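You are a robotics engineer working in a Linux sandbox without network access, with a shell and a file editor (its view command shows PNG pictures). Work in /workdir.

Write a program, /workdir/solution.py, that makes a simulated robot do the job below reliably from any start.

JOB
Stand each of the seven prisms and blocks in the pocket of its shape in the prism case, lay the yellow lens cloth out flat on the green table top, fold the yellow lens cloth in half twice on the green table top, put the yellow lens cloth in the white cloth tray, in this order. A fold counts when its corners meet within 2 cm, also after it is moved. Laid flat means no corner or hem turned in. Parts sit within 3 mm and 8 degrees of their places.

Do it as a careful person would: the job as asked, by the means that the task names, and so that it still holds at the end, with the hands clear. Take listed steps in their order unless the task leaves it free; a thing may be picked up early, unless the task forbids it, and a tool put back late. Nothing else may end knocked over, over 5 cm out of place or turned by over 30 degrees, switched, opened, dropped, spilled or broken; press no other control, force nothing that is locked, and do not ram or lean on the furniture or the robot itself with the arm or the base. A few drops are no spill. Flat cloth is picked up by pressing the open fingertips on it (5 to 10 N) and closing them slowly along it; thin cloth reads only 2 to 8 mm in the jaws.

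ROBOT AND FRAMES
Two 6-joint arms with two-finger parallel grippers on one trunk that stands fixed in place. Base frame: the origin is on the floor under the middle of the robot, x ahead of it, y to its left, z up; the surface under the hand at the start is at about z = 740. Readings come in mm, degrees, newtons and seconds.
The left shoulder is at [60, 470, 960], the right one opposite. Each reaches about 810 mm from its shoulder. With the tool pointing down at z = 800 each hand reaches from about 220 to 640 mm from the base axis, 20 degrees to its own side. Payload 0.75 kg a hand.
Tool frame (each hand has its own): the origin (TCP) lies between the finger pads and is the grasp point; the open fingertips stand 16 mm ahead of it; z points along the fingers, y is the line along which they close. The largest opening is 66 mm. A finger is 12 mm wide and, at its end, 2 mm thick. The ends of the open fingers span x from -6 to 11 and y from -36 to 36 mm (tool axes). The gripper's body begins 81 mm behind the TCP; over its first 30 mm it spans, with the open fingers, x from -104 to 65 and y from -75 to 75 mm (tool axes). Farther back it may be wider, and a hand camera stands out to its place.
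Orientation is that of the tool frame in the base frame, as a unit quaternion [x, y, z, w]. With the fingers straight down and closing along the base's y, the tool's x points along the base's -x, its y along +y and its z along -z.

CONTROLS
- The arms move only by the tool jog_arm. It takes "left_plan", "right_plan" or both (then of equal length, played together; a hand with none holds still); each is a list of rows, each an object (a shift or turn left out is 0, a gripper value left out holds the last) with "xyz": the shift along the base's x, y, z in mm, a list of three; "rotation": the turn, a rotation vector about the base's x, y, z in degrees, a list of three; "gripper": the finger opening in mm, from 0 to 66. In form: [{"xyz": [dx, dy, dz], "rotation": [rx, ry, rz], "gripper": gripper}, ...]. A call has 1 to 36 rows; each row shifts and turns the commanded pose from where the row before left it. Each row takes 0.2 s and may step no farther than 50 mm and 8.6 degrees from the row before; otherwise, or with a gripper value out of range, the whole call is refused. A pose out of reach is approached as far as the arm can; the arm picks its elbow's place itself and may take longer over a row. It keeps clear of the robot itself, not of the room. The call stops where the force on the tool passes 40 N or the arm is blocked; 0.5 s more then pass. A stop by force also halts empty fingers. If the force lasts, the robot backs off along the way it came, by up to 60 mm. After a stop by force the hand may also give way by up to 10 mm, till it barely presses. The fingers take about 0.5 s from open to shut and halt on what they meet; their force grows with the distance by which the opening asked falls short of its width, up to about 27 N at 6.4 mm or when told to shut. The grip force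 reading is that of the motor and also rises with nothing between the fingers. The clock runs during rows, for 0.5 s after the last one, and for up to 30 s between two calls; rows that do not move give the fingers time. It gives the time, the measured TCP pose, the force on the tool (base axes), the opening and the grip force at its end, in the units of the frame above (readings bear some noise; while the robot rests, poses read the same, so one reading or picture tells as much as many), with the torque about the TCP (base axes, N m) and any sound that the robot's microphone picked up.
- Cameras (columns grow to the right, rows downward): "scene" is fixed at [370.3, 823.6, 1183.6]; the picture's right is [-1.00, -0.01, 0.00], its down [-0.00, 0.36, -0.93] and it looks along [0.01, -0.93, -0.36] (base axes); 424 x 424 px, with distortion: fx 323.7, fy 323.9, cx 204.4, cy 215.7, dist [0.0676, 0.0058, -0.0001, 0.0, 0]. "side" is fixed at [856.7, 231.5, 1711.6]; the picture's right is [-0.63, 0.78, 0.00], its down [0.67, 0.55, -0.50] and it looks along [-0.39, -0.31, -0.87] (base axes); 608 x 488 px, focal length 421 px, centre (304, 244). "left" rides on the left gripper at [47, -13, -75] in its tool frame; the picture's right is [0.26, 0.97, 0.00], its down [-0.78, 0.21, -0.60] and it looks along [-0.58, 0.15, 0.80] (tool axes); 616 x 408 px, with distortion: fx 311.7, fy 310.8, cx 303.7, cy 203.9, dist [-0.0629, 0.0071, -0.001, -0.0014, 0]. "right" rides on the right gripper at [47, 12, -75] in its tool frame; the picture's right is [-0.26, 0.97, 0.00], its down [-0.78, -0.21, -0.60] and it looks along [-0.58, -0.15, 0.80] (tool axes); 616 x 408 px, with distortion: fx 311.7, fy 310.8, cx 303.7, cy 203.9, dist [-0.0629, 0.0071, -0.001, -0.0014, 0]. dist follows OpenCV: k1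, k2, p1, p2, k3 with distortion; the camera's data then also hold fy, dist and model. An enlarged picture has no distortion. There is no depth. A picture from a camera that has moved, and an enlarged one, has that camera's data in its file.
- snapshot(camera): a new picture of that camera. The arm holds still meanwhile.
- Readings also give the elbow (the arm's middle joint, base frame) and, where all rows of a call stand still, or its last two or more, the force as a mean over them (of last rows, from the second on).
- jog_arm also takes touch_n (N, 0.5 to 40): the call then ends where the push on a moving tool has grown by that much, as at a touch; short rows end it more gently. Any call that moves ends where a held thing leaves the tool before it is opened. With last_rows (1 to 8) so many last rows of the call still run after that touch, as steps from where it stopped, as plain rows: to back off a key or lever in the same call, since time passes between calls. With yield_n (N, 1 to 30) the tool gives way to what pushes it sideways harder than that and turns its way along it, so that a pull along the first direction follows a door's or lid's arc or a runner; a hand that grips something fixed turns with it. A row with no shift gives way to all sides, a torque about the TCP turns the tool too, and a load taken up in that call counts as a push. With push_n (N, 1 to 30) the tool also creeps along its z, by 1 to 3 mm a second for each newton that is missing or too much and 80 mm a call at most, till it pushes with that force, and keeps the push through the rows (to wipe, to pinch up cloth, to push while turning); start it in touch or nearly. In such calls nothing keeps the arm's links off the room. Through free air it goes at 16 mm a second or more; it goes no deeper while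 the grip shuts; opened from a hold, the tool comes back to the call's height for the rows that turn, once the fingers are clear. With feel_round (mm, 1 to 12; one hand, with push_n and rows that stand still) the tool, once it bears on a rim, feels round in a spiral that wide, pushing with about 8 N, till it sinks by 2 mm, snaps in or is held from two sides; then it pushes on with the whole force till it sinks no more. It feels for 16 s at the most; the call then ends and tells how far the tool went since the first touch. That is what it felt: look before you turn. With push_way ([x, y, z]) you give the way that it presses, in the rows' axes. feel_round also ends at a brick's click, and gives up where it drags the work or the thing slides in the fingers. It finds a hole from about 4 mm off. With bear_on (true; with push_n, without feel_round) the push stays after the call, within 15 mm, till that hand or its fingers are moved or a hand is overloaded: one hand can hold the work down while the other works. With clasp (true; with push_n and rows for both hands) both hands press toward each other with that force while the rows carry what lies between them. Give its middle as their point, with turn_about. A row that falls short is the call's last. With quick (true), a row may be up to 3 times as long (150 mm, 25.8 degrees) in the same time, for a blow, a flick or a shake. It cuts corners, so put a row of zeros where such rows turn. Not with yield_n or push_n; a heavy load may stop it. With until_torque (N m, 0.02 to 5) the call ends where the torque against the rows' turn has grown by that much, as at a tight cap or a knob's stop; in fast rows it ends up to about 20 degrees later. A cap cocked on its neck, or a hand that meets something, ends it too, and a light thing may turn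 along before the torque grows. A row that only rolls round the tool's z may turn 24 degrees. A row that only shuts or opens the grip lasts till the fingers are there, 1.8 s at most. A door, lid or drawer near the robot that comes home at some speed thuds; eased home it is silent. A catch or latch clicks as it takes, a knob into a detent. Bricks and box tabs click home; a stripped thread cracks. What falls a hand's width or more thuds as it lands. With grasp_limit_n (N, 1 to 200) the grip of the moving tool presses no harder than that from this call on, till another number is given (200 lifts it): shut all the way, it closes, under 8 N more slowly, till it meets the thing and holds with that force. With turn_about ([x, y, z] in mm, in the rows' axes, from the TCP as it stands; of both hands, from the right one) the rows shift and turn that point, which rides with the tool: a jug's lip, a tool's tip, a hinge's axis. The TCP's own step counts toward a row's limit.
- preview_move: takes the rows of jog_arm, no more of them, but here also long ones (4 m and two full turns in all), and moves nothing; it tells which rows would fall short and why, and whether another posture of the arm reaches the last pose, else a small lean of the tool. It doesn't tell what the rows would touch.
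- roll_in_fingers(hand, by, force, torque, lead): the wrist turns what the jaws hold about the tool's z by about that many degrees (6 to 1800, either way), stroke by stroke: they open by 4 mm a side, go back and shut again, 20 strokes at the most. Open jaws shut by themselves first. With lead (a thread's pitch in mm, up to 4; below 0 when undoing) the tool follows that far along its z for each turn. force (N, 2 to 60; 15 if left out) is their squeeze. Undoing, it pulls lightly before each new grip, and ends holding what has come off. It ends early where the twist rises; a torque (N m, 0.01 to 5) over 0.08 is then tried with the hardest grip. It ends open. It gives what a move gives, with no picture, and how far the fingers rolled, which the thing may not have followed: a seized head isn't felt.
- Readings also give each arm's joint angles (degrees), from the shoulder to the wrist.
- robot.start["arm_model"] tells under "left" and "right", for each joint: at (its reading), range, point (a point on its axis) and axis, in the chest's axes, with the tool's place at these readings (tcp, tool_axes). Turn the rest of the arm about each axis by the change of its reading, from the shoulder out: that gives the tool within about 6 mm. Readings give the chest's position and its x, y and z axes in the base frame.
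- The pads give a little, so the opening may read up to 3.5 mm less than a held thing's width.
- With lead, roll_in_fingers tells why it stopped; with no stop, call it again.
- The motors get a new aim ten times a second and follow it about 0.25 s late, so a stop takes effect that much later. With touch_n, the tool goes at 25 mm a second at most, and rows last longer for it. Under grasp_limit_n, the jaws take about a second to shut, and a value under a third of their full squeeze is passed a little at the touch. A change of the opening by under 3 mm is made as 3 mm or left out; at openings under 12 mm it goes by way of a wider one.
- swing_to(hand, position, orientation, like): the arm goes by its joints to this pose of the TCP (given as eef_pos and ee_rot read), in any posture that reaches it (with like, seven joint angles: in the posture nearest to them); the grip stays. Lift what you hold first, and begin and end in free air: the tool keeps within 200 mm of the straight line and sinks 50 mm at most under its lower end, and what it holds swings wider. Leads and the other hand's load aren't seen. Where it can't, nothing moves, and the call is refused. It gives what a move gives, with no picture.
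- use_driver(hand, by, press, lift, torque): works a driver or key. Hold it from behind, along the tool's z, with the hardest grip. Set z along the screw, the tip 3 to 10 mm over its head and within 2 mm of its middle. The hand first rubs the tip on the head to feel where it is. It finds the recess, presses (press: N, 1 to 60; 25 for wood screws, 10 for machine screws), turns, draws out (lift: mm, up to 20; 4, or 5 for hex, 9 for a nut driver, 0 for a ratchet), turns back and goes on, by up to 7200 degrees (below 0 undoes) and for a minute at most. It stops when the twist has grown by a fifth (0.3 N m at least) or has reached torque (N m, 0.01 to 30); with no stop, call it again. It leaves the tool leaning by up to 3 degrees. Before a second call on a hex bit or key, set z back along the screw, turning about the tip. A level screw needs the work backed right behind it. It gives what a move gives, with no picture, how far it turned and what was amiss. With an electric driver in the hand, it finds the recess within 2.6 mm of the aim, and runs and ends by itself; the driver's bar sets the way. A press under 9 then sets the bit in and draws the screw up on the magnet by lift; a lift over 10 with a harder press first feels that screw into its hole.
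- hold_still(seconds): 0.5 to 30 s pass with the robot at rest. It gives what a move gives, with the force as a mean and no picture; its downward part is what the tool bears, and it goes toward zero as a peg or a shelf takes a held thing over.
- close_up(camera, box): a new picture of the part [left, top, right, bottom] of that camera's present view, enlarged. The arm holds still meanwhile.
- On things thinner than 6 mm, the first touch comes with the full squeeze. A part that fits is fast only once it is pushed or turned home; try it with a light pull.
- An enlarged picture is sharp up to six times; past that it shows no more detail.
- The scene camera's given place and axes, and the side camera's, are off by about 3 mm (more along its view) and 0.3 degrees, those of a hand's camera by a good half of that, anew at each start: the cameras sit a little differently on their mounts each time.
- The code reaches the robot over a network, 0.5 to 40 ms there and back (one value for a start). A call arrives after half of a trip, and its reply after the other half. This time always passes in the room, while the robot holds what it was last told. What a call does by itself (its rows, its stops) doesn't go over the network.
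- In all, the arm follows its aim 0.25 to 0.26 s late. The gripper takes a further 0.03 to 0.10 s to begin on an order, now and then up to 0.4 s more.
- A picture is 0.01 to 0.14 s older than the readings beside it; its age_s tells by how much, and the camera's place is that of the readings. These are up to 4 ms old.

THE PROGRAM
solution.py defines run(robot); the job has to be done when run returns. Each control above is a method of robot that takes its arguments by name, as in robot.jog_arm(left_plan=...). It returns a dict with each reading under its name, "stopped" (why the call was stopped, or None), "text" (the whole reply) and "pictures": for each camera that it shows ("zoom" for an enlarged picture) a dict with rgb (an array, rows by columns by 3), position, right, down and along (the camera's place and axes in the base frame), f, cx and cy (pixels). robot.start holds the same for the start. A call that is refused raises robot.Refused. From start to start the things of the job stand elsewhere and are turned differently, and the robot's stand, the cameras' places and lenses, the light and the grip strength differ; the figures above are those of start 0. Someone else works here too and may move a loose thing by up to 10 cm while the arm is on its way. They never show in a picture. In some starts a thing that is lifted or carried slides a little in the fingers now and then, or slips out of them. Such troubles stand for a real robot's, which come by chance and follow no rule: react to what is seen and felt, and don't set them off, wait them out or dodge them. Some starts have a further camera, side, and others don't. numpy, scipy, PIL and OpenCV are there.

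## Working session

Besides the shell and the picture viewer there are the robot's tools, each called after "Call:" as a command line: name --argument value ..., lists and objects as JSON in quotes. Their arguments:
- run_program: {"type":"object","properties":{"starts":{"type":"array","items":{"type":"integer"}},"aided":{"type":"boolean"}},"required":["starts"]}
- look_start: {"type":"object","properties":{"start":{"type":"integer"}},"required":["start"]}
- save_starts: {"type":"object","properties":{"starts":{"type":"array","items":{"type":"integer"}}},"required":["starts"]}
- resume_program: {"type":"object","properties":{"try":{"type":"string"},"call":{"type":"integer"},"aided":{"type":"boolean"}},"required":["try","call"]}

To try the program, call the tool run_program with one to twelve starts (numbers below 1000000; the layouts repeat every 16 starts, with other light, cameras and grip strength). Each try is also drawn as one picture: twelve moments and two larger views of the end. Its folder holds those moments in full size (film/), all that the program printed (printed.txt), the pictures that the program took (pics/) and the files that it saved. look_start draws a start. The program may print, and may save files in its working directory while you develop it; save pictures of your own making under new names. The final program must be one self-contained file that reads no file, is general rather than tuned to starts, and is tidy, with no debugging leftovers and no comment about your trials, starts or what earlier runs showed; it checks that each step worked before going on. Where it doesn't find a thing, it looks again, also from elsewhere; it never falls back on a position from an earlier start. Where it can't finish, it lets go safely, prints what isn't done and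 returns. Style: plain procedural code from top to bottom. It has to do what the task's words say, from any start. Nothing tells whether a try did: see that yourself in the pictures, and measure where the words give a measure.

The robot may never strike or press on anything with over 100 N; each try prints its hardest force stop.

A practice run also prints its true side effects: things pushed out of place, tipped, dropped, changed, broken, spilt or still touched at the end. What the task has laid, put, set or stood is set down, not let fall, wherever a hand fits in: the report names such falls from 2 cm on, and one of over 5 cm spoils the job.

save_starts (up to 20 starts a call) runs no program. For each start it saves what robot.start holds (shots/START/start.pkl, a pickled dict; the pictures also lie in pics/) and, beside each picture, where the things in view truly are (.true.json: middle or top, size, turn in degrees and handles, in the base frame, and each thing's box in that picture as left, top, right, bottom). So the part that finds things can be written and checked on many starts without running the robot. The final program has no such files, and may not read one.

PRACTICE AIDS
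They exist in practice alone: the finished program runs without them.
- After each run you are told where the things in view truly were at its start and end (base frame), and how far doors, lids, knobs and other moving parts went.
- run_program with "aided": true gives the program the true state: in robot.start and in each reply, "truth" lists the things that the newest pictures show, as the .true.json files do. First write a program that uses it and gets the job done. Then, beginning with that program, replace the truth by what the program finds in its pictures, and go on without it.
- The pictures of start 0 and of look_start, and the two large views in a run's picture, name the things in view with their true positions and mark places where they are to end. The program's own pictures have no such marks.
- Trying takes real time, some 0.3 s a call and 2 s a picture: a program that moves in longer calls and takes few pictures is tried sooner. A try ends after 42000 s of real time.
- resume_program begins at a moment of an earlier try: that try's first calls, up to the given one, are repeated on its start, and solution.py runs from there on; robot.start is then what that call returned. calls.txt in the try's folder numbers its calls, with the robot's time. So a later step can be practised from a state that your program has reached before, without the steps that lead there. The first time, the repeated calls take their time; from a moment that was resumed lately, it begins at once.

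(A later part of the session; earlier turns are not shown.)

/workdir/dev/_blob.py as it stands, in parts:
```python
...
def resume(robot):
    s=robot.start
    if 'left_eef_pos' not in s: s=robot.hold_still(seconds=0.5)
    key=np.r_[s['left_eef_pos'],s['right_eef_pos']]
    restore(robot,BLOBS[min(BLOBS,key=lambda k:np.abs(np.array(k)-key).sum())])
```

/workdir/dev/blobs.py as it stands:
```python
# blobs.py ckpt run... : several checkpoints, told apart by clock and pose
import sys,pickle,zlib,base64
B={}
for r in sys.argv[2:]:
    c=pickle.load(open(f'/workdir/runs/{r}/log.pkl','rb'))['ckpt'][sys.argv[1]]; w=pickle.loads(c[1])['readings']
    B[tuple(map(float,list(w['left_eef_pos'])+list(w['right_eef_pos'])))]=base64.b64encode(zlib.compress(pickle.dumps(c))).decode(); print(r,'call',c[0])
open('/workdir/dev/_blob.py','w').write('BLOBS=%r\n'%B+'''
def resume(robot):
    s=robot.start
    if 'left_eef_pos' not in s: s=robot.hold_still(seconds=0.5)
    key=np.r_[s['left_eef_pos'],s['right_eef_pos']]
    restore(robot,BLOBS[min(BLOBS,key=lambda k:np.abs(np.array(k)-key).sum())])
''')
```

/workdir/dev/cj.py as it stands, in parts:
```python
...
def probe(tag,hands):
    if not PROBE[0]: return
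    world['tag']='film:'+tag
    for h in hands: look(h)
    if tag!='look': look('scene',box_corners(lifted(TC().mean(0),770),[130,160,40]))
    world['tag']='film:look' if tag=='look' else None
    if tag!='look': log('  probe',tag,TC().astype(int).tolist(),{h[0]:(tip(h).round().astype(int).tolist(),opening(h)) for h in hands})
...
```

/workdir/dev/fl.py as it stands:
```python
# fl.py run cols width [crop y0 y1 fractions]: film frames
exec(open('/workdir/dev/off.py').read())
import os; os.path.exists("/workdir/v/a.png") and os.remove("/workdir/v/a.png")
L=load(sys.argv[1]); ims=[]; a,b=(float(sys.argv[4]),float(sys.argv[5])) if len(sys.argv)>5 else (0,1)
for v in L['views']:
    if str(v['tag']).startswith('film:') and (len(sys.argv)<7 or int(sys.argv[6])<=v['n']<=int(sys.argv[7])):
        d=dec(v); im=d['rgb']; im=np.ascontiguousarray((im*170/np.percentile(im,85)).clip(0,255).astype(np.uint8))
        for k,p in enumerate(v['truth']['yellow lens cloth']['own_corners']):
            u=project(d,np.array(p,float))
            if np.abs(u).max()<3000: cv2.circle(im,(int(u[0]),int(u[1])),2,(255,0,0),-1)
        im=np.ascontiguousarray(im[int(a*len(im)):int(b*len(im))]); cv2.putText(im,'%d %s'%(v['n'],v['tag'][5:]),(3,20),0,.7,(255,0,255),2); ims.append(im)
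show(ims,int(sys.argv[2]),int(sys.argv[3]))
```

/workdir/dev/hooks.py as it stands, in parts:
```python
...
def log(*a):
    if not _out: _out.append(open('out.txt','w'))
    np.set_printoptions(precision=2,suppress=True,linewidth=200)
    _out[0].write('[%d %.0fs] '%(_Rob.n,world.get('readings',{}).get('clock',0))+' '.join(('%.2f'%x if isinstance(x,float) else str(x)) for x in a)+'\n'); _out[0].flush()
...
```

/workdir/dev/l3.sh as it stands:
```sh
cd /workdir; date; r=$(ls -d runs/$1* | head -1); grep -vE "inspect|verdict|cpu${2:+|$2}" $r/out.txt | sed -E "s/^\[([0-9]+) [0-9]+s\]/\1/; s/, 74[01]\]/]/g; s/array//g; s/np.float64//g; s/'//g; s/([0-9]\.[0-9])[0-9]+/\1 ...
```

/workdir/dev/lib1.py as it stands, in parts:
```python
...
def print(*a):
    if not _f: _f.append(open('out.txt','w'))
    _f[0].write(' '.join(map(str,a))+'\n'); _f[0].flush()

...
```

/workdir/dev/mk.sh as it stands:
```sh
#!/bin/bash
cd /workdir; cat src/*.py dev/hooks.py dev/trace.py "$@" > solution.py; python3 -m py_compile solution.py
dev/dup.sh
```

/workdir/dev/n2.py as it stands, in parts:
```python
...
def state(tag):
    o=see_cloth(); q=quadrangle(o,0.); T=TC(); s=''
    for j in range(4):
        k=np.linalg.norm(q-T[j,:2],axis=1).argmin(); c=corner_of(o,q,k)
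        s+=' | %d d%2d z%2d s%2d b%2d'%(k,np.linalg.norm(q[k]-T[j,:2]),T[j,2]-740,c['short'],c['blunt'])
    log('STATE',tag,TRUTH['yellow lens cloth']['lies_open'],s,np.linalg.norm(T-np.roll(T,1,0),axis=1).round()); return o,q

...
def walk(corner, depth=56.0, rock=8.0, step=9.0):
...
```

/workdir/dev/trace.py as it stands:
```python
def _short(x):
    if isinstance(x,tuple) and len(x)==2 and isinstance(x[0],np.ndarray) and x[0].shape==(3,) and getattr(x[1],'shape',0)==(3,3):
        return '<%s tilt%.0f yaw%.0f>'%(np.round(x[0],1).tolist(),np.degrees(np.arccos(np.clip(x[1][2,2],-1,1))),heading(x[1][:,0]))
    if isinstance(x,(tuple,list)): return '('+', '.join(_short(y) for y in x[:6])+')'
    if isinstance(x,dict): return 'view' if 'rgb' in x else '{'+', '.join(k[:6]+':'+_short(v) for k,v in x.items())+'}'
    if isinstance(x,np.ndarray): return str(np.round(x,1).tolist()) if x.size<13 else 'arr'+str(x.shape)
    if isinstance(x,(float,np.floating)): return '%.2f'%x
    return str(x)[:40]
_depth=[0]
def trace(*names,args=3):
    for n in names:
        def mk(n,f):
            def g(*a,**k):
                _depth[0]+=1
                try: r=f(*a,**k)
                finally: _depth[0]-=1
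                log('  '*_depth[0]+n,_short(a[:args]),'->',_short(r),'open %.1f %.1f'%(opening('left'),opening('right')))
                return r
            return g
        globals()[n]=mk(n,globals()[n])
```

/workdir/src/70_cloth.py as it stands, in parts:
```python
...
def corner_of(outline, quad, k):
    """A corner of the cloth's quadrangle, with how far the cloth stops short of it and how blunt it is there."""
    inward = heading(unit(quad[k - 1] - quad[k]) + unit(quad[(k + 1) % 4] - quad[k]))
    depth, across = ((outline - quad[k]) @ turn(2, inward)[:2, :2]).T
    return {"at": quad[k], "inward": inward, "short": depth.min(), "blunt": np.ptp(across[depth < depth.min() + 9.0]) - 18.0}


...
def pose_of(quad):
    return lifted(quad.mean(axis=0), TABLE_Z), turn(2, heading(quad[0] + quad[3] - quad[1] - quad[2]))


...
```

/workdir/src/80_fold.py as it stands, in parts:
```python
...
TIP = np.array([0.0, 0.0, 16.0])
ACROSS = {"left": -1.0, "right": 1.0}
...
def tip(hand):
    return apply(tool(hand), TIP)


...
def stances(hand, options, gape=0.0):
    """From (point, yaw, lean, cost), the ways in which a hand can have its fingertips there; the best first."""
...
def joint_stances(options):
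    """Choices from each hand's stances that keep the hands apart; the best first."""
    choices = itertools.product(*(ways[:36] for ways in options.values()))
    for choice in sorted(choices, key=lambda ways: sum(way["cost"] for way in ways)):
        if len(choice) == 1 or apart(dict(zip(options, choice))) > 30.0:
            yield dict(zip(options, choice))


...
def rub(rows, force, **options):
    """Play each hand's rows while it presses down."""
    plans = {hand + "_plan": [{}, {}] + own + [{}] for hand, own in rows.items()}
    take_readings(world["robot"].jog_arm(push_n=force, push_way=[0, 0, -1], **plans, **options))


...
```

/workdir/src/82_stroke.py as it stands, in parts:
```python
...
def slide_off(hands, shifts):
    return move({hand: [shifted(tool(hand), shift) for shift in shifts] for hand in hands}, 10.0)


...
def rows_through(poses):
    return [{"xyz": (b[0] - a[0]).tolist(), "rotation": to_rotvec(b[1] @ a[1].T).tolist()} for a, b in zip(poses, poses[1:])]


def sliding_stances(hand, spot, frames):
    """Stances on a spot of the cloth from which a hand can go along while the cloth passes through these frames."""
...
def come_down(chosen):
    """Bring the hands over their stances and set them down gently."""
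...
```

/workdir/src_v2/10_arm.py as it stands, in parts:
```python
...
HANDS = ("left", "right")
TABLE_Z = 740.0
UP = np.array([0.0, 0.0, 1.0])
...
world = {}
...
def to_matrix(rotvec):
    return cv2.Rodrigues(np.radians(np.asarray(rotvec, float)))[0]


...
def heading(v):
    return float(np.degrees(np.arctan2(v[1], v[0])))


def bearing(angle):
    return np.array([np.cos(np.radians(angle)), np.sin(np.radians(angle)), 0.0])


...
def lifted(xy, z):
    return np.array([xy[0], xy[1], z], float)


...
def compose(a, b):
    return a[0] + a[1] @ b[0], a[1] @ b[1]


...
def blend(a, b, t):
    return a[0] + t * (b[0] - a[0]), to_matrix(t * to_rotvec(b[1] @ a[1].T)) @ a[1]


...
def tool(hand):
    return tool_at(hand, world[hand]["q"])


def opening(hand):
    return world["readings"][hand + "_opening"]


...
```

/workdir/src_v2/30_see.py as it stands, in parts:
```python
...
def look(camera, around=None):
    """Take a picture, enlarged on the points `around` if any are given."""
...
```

View /workdir/v/a.png

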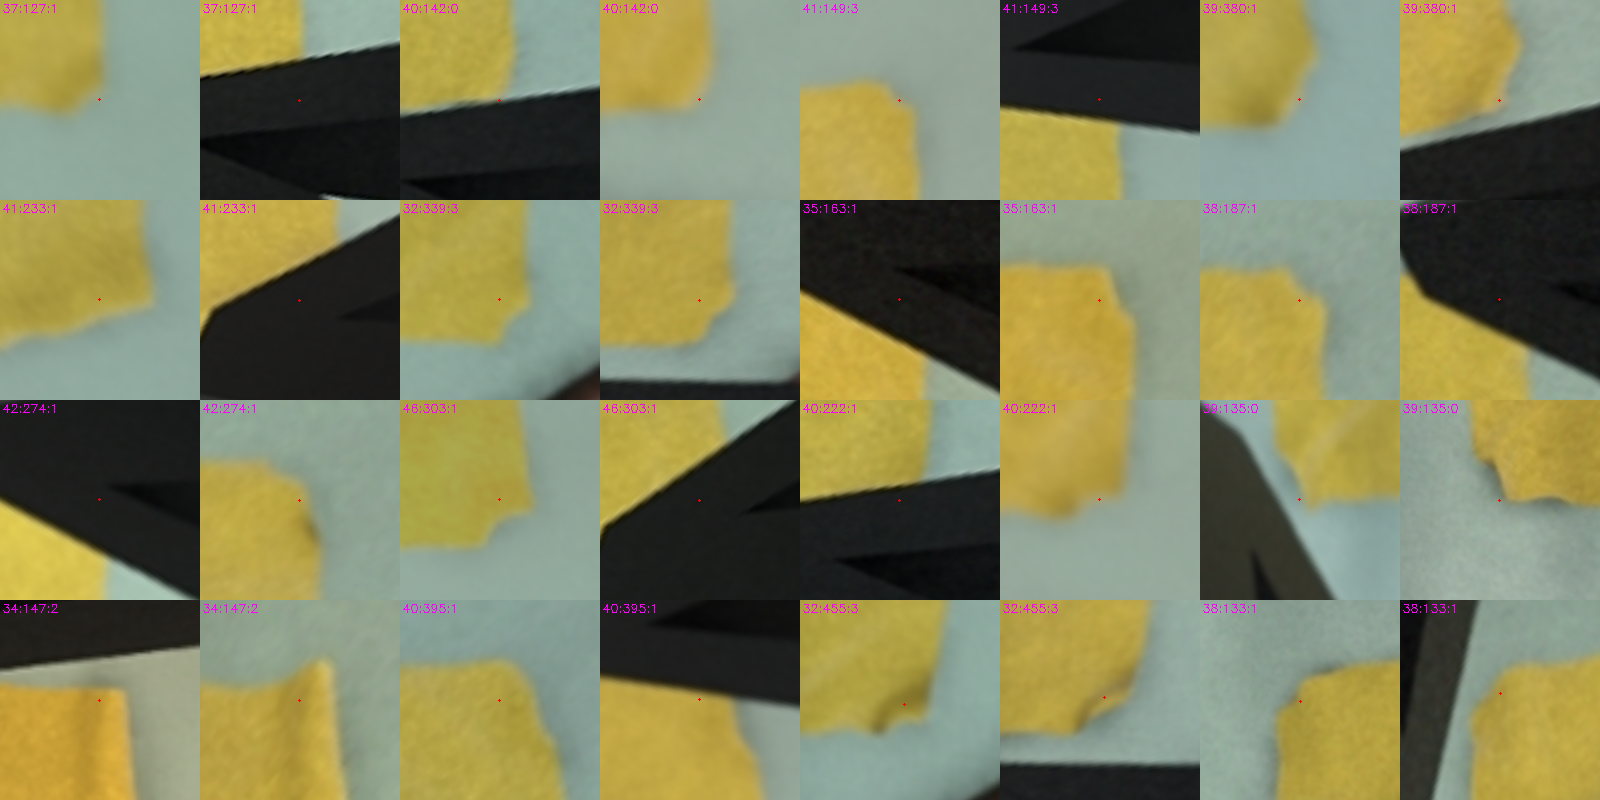

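```bash
cd /workdir; cat > dev/t_lay.py <<'E'
import re,glob,numpy as np
for f in sorted(glob.glob('runs/092_*/out.txt')):
    ks=[];prev=None
    for l in open(f):
        if 'CHECKPOINT flat' in l: break
        if 'CHOSE' in l: ks={}
        if 'PINCH' in l: ks[l.split()[3]]=int(re.search(r' k(\d) ',l)[1])
        if 'SEE area' in l:
            T,lo,_=eval(l[l.index('([['):]); T=np.array(T)
            if len(ks)==2 and lo>0.7 and prev[1]>0.5:
                k=list(ks.values()); a=prev[0][k,0].mean()-prev[0][:,0].mean(); b=T[k,0].mean()-T[:,0].mean()
                print(f[14:16],l.split()[0][1:],'%.2f'%prev[1],'far ' if a>0 else 'near','->','far ' if b>0 else 'near','%.2f'%lo,'held x',T[k,0],'other x',np.delete(T,k,0)[:,0])
            ks={}; prev=(T,lo)
E
python3 dev/t_lay.py | awk '{k=$4"->"$6; a[k]=a[k]" "$7} END{for(k in a) print k,a[k]}'; python3 dev/t_lay.py | grep -E "0\.8[5-8] held"; cat dev/sv.py dev/ov.py | head -30
```

```text
far->far  0.96 0.83 0.96 0.98 0.84 0.92 0.81 0.97 0.96 0.97 0.97 0.96 0.97 0.88 0.89 0.96 0.97 0.95 0.93 0.97 0.93 0.96
near->near  0.91 0.92 0.94 0.95 0.83 0.94 0.84 0.95 0.94 0.95 0.96 0.94 0.82 0.97 0.94
far->near  0.86 0.85 0.95 0.87 0.73 0.84 0.77 0.93 0.85 0.82 0.87 0.86 0.86 0.82 0.84 0.86 0.78 0.87 0.77 0.78 0.82 0.87 0.86 0.82
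near->far  0.73 0.96 0.82 0.78 0.81 0.83 0.84 0.82 0.78 0.88
32 276 0.92 far  -> near 0.86 held x [229 279] other x [500 499]
33 300 0.60 far  -> near 0.85 held x [301 294] other x [518 519]
35 258 0.94 far  -> near 0.87 held x [302 310] other x [549 537]
37 144 0.96 far  -> near 0.85 held x [311 326] other x [556 511]
38 150 0.94 far  -> near 0.87 held x [304 289] other x [552 526]
38 247 0.84 far  -> near 0.86 held x [276 307] other x [520 552]
39 220 0.94 far  -> near 0.86 held x [269 252] other x [515 462]
40 159 0.96 far  -> near 0.86 held x [297 307] other x [547 543]
40 257 0.78 far  -> far  0.88 held x [543 553] other x [325 330]
42 227 0.94 far  -> near 0.87 held x [287 308] other x [563 511]
46 249 0.95 far  -> near 0.87 held x [303 301] other x [536 543]
46 406 0.96 far  -> near 0.86 held x [317 259] other x [500 529]
47 164 0.90 near -> far  0.88 held x [544 557] other x [327 328]
# sv.py cols width run[:from:to]... : top views of each see_cloth, with the spots chosen next
exec(open('/workdir/dev/off.py').read())
import os,re; os.path.exists("/workdir/v/a.png") and os.remove("/workdir/v/a.png")
ims=[]; W=400
for spec in sys.argv[3:]:
    r,a,b=(spec.split(':')+['0','9999'])[:3]; L=load(r); V=L['views']; lines=open(f'/workdir/runs/{r}/out.txt').read().split('\n')
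    for i,l in enumerate(lines):
        if 'SEE area' not in l: continue
        n=int(l[1:].split()[0])
        if not int(a)<=n<=int(b): continue
        vs=[dec(v) for v in V if v['tag']=='watch' and n-2<v['n']<=n]; v=vs[-1]
        T=np.array(v['truth']['yellow lens cloth']['own_corners']); c=np.array(v['truth']['yellow lens cloth']['centre']); h=205
        G=np.stack(np.meshgrid(np.linspace(h,-h,W),np.linspace(h,-h,W),indexing='ij'),-1)+c[:2]; im=np.zeros((W,W,3),np.float32)
        for d in sorted(vs,key=lambda d:-np.linalg.norm(d['pose'][0][:2]-c[:2])):
            px=project(d,np.dstack([G,np.full(G.shape[:2],742.)])).astype(np.float32)
            ok=inside(d,px)&(sample(finger_mask(d),px)<.5); p=cv2.remap(d['rgb'],px[...,0],px[...,1],cv2.INTER_CUBIC)
            if ok.any(): im[ok]=(p*200/np.percentile(p[ok][...,0],92))[ok]
        im=np.ascontiguousarray(im.clip(0,255).astype(np.uint8)); P=lambda p:(int((c[1]+h-p[1])*W/2/h),int((c[0]+h-p[0])*W/2/h))
        for k,p in enumerate(T): cv2.circle(im,P(p),3,[(255,0,0),(0,0,255),(0,0,0),(255,0,255)][k],-1)
        for m in lines[i+1:i+4]:
            if 'CHOSE' in m:
                for hd,x,y in re.findall(r"'(l|r)\w+': \(\[([-\d.]+), ([-\d.]+)",m): cv2.circle(im,P((float(x),float(y))),11,(255,255,255) if hd=='l' else (255,0,0),1)
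        cv2.putText(im,'%s %d %s'%(r[9:],n,l.split('area ')[1][:4]),(3,18),0,.65,(255,0,255),2); ims.append(im)
show(ims,int(sys.argv[1]),int(sys.argv[2]))
# nearly open states with quadrangle and cuts:  ov.py cols w RUN...
exec(open('/workdir/dev/off.py').read())
ims=[]
for run in sys.argv[3:]:
    L=load(run); groups=[]
    for v in L['views']:
```

```bash
cd /workdir; cat >> dev/n2.py <<'E'

def ruck2(points, ahead, draw, roll, force, span=56.0):
    chosen = next(joint_stances({
        hand: stances(hand, [(point, ahead + 90.0 * ACROSS[hand], lean, 0.2 * lean) for lean in (0, 15, 30, 40)], span)
        for hand, point in points.items()}), None)
    for way in chosen.values():
        p,R=way['pose']; Q=to_matrix(roll*bearing(ahead+90.))@R; way['pose']=(p+(R-Q)@TIP+2*UP,Q)
    come_down(chosen)
    rub({hand: [{}] for hand in chosen}, force)
    lv=lambda: {h[0]:(tip(h).round(1).tolist(),round(float(np.degrees(tool(h)[1][2,1]*np.sign(tool(h)[1][0,1]))),1),opening(h),world['readings'][h+'_force'][2]) for h in chosen}
    log('ruck',roll,force,[w['lean'] for w in chosen.values()],lv())
    rub({hand: [{"gripper": span - draw * k / 6, "xyz": (draw / 12 * bearing(ahead)).tolist()} for k in range(1, 7)]+[{}]
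         for hand in chosen}, force)
    log('   ',lv()); world['tag']='film:r%+.1f'%roll
    for h in chosen: look(h)
    slide_off(chosen, [25.0 * UP]); world['tag']='film:up'
    for h in chosen: look(h)
    world['tag']=None; slide_off(chosen, [25.0 * UP])
E
cat > dev/e75.py <<'E'
def main(robot):
    resume(robot); o,quad=state('start'); ahead=heading(pose_of(quad)[1][:, 0])
    sides = {hand: (lifted(quad[k], TABLE_Z), bearing(heading(side)), bearing(heading(side) + 90.0 * ACROSS[hand]))
             for hand, k, side in zip(HANDS, (1, 2), (quad[0] - quad[1], quad[3] - quad[2]))}
    for x,roll,f in ((60,0,5),(130,1.5,5),(200,-1.5,5)):
        ruck2({hand: np.dot([1.0, x, 14.0], sides[hand]) for hand in HANDS},ahead,28.,roll,f)
    probe('end',[])
E
dev/mk.sh dev/_blob.py dev/cj.py dev/n2.py dev/e75.py
```

```text
(no output)
```

Call:
resume_program --try "092_start39" --call 173 --aided true

```text
start 39: the program ran to its end; ended at 385 s after 40 calls; force stops 0; side effects: optics tray was pushed out of place; picture: runs/095_start39/film.png
truly, at the start (base frame, mm): prism case middle [563.0, 272.0, 749.0], turned 98.0 degrees; triangular prism middle [318.0, 314.0, 761.0], turned -59.0 degrees; half round block middle [296.0, 469.0, 761.0], turned -92.0 degrees; right angle prism middle [358.0, 486.0, 761.0], turned -74.0 degrees; oblong block middle [300.0, 374.0, 761.0], turned -44.0 degrees; round rod lens middle [384.0, 281.0, 761.0], turned 101.0 degrees; splitter cube middle [359.0, 429.0, 761.0], turned -64.0 degrees; trapezoid prism middle [365.0, 367.0, 761.0], turned -96.0 degrees; yellow lens cloth middle [584.0, -218.0, 763.0], its own corners [[542.0, -127.0, 741.0], [592.0, -215.0, 740.0], [653.0, -335.0, 741.0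], [535.0, -246.0, 741.0]], 20% lying open; green table top top [635.0, 350.0, 740.0], turned -90.0 degrees; white cloth tray inside top [376.0, -202.0, 743.0], turned -100.0 degrees; black pad middle [332.0, 398.0, 743.0], turned -84.0 degrees; white cloth tray middle [376.0, -202.0, 752.0], turned -100.0 degrees
truly, at the end (base frame, mm): prism case middle [563.0, 272.0, 749.0], turned 98.0 degrees; triangular prism middle [318.0, 314.0, 761.0], turned -59.0 degrees; half round block middle [296.0, 469.0, 761.0], turned -92.0 degrees; right angle prism middle [358.0, 486.0, 761.0], turned -74.0 degrees; oblong block middle [300.0, 374.0, 761.0], turned -44.0 degrees; round rod lens middle [384.0, 281.0, 761.0], turned 101.0 degrees; splitter cube middle [359.0, 429.0, 761.0], turned -64.0 degrees; trapezoid prism middle [365.0, 367.0, 761.0], turned -96.0 degrees; yellow lens cloth middle [445.0, -58.0, 742.0], its own corners [[556.0, 82.0, 762.0], [313.0, 54.0, 759.0], [321.0, -217.0, 748.0], [588.0, -185.0, 753.0]], 94% lying open; green table top top [635.0, 350.0, 740.0], turned -90.0 degrees; white cloth tray inside top [361.0, -493.0, 743.0], turned -99.0 degrees; white cloth tray middle [361.0, -493.0, 752.0], turned -99.0 degrees; black pad middle [332.0, 398.0, 743.0], turned -84.0 degrees
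```

```bash
cd /workdir; dev/l3.sh 095 "SEE"; python3 dev/fl.py 095_start39 4 440 0 .8
```

```text
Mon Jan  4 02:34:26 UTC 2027
176 STATE start 0.9 | 0 d24 z22 s12 b14 | 1 d20 z20 s19 b17 | 2 d 9 z13 s 2 b-4 | 3 d13 z13 s 1 b 3 [274. 257. 264. 272.]
181 ruck 0 5 [15,0] {l: ([339.5,54.6,743.9],0.3,56.0,9.1),r: ([363.1,-193.0,740.1],0.3,56.3,16.4)}
182 {l: ([351.0,52.6,743.9],0.3,26.3,9.9),r: ([377.2,-189.0,740.2],0.8,26.6,8.4)}
193 ruck 1.5 5 [15,0] {l: ([411.4,59.7,744.3],-0.3,56.0,9.8),r: ([434.6,-186.4,740.0],-0.6,56.3,12.4)}
194 {l: ([422.4,56.2,744.4],-0.5,26.3,8.6),r: ([446.1,-183.2,740.1],-0.6,26.9,8.7)}
205 ruck -1.5 5 [15,0] {l: ([476.5,68.1,745.0],1.9,55.7,9.0),r: ([503.6,-180.8,740.8],2.4,56.3,12.8)}
206 {l: ([486.5,65.0,744.7],1.8,28.0,9.4),r: ([516.1,-175.1,740.1],2.6,27.7,8.5)}
213 probe end [[556,82,762|313,54,759|321,-217,748|588,-185,753]] {}
```

View /workdir/v/a.png

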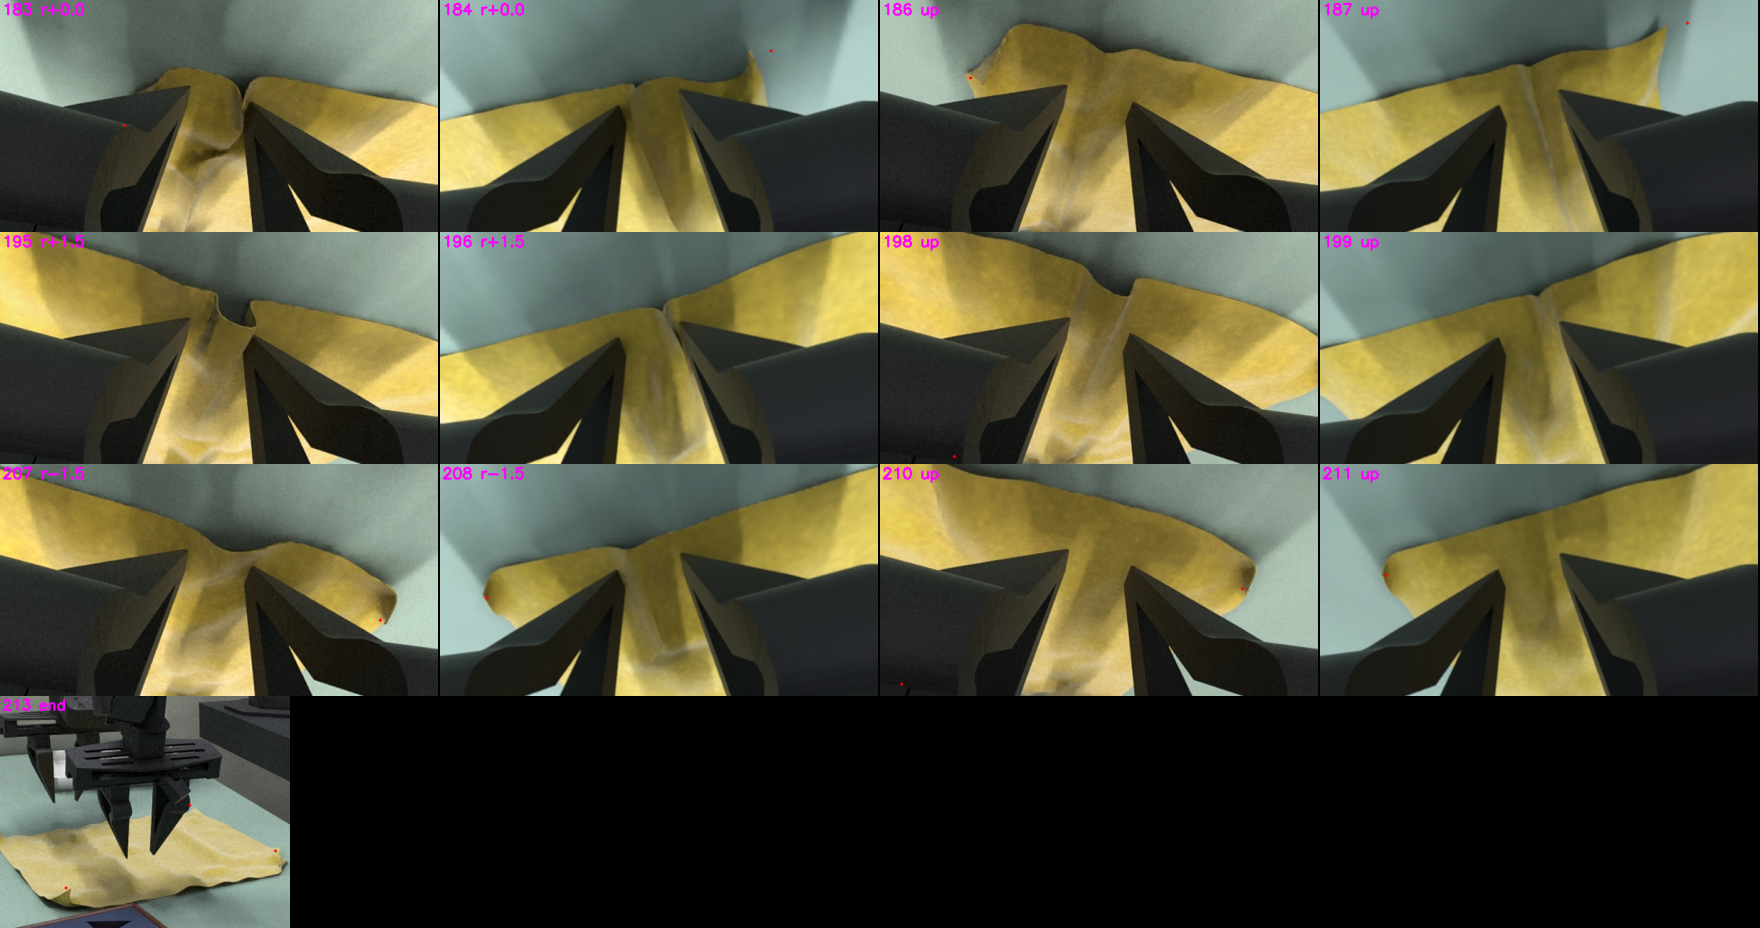

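```bash
cd /workdir; python3 dev/sv.py 6 330 092_start32:239:239 092_start33:122:122 092_start34:129:129 092_start35:137:137 092_start37:108:108 092_start38:114:114 092_start39:109:109 092_start40:123:123 092_start41:130:130 092_start42:191:191 092_start46:138:138 092_start47:123:123
```

```text
(no output)
```

View /workdir/v/a.png

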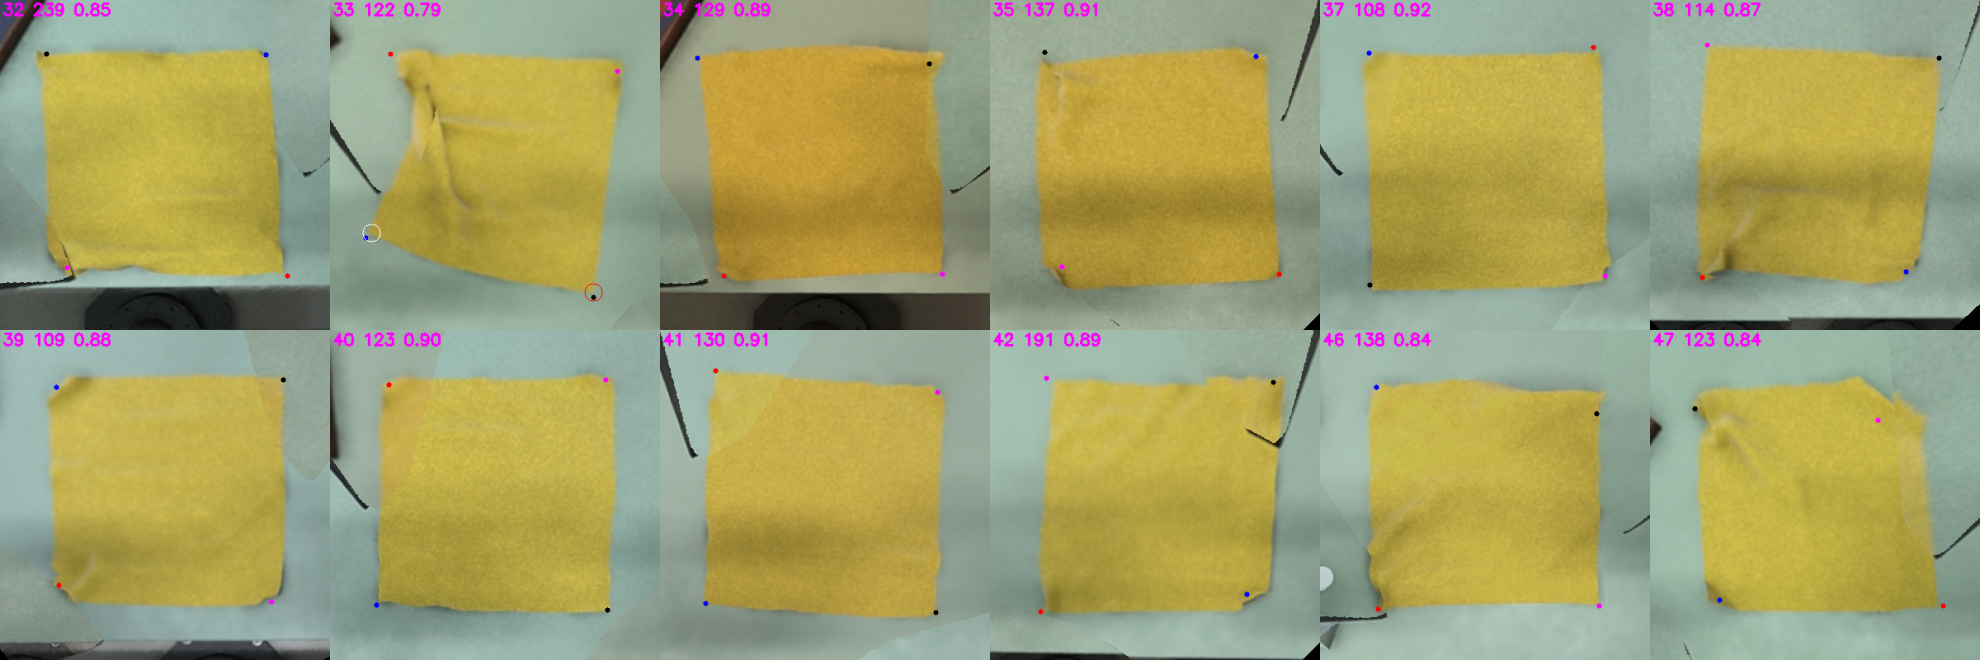

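```bash
cd /workdir; cat >> dev/n2.py <<'E'

def scrape(quad, over=55.0):
    first=pose_of(quad); last=(np.array([230.0+145-over,first[0][1],TABLE_Z]),np.eye(3)); back=(np.array([420.,first[0][1],TABLE_Z]),np.eye(3))
    frames = [blend(first, last, t) for t in np.linspace(0.0, 1.0, 13)]
    chosen = next(joint_stances({hand: sliding_stances(hand, [-50.0, -100.0 * ACROSS[hand], 0.0], frames) for hand in HANDS}), None)
    come_down(chosen)
    def go(frames): rub({hand: rows_through([compose(frame, way["own"]) for frame in frames]) for hand, way in chosen.items()}, 2.0); probe('scr',HANDS)
    go(frames)
    frames = [blend(last, back, t) for t in np.linspace(0.0, 1.0, 21)]
    go(frames[:6]); go(frames[5:10]); go(frames[9:])
    slide_off(HANDS, [40.0 * UP])
E
cat > dev/e75.py <<'E'
def main(robot):
    resume(robot); o,q=state('start'); probe('start',[]); scrape(q); o,q=state('scraped'); probe('scraped',[])
    for k in (1,2): walk(corner_of(o,q,k)); o,q=state('walked')
    probe('end',[])
E
python3 dev/blobs.py w3 092_start39; dev/mk.sh dev/_blob.py dev/cj.py dev/n2.py dev/e75.py
```

```text
092_start39 call 109
```

Call:
resume_program --try "092_start39" --call 109 --aided true

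```text
start 39: the program ran to its end; ended at 302 s after 58 calls; force stops 0; side effects: optics tray was pushed out of place; picture: runs/096_start39/film.png
truly, at the start (base frame, mm): prism case middle [563.0, 272.0, 749.0], turned 98.0 degrees; triangular prism middle [318.0, 314.0, 761.0], turned -59.0 degrees; half round block middle [296.0, 469.0, 761.0], turned -92.0 degrees; right angle prism middle [358.0, 486.0, 761.0], turned -74.0 degrees; oblong block middle [300.0, 374.0, 761.0], turned -44.0 degrees; round rod lens middle [384.0, 281.0, 761.0], turned 101.0 degrees; splitter cube middle [359.0, 429.0, 761.0], turned -64.0 degrees; trapezoid prism middle [365.0, 367.0, 761.0], turned -96.0 degrees; yellow lens cloth middle [584.0, -218.0, 763.0], its own corners [[542.0, -127.0, 741.0], [592.0, -215.0, 740.0], [653.0, -335.0, 741.0], [535.0, -246.0, 741.0]], 20% lying open; green table top top [635.0, 350.0, 740.0], turned -90.0 degrees; white cloth tray inside top [376.0, -202.0, 743.0], turned -100.0 degrees; black pad middle [332.0, 398.0, 743.0], turned -84.0 degrees; white cloth tray middle [376.0, -202.0, 752.0], turned -100.0 degrees
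truly, at the end (base frame, mm): prism case middle [563.0, 272.0, 749.0], turned 98.0 degrees; triangular prism middle [318.0, 314.0, 761.0], turned -59.0 degrees; half round block middle [296.0, 469.0, 761.0], turned -92.0 degrees; right angle prism middle [358.0, 486.0, 761.0], turned -74.0 degrees; oblong block middle [300.0, 374.0, 761.0], turned -44.0 degrees; round rod lens middle [384.0, 281.0, 761.0], turned 101.0 degrees; splitter cube middle [359.0, 429.0, 761.0], turned -64.0 degrees; trapezoid prism middle [365.0, 367.0, 761.0], turned -96.0 degrees; yellow lens cloth middle [404.0, -80.0, 742.0], its own corners [[278.0, 70.0, 741.0], [524.0, 54.0, 741.0], [548.0, -225.0, 741.0], [261.0, -220.0, 741.0]], 93% lying open; green table top top [635.0, 350.0, 740.0], turned -90.0 degrees; white cloth tray inside top [361.0, -493.0, 743.0], turned -99.0 degrees
```

```bash
cd /workdir; dev/l3.sh 096 "SEE"; python3 dev/fl.py 096_start39 6 330 0 1
```

```text
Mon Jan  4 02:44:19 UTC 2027
112 STATE start 0.9 | 1 d22 z 1 s17 b27 | 0 d14 z 1 s17 b32 | 3 d 4 z 1 s 5 b 7 | 2 d14 z 1 s14 b22 [266. 246. 282. 276.]
113 probe start [[301,48|547,51|556,-231|280,-217]] {}
121 probe scr [[224,55,712|464,51|468,-230|228,-215,708]] {l: ([278,17,742],49.8),r: ([278,-182],50.1)}
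125 probe scr [[222,57,727|464,51|473,-231|221,-217,720]] {l: ([293,15,742],49.8),r: ([294,-183],49.8)}
129 probe scr [[221,57,737|469,51|489,-229|224,-216,730]] {l: ([313,15,742],49.8),r: ([315,-183],49.8)}
133 probe scr [[280,60|520,55|548,-225|270,-222]] {l: ([368,15,742],49.8),r: ([370,-183],49.8)}
137 STATE scraped 0.9 | 1 d 5 z 1 s 9 b15 | 0 d13 z 1 s13 b32 | 3 d 4 z 1 s 6 b 5 | 2 d 7 z 1 s10 b 9 [284. 240. 280. 278.]
138 probe scraped [[280,62|520,54|548,-225|270,-222]] {}
143 level 0.3
145 probe walked [[287,72|524,54|548,-225|263,-216]] {r: ([301,46,743],13.2)}
146 level 0.2
148 probe walked [[282,73|524,54|548,-225|263,-216]] {r: ([283,64,743],14.3)}
152 STATE walked 0.9 | 1 d 6 z 1 s 4 b 5 | 0 d12 z 1 s16 b34 | 3 d 2 z 1 s 5 b 1 | 2 d10 z 1 s10 b10 [286. 247. 280. 285.]
157 level 1.2
159 probe walked [[278,70|524,54|548,-225|260,-217]] {r: ([286,-202],14.0)}
160 level 0.8
162 probe walked [[278,70|524,54|548,-225|260,-220]] {r: ([267,-222],13.7)}
166 STATE walked 0.9 | 1 d 6 z 1 s 4 b 3 | 0 d12 z 1 s14 b32 | 3 d 3 z 1 s 4 b 0 | 2 d 6 z 1 s 7 b 7 [290. 247. 280. 287.]
167 probe end [[278,70|524,54|548,-225|261,-220]] {}
```

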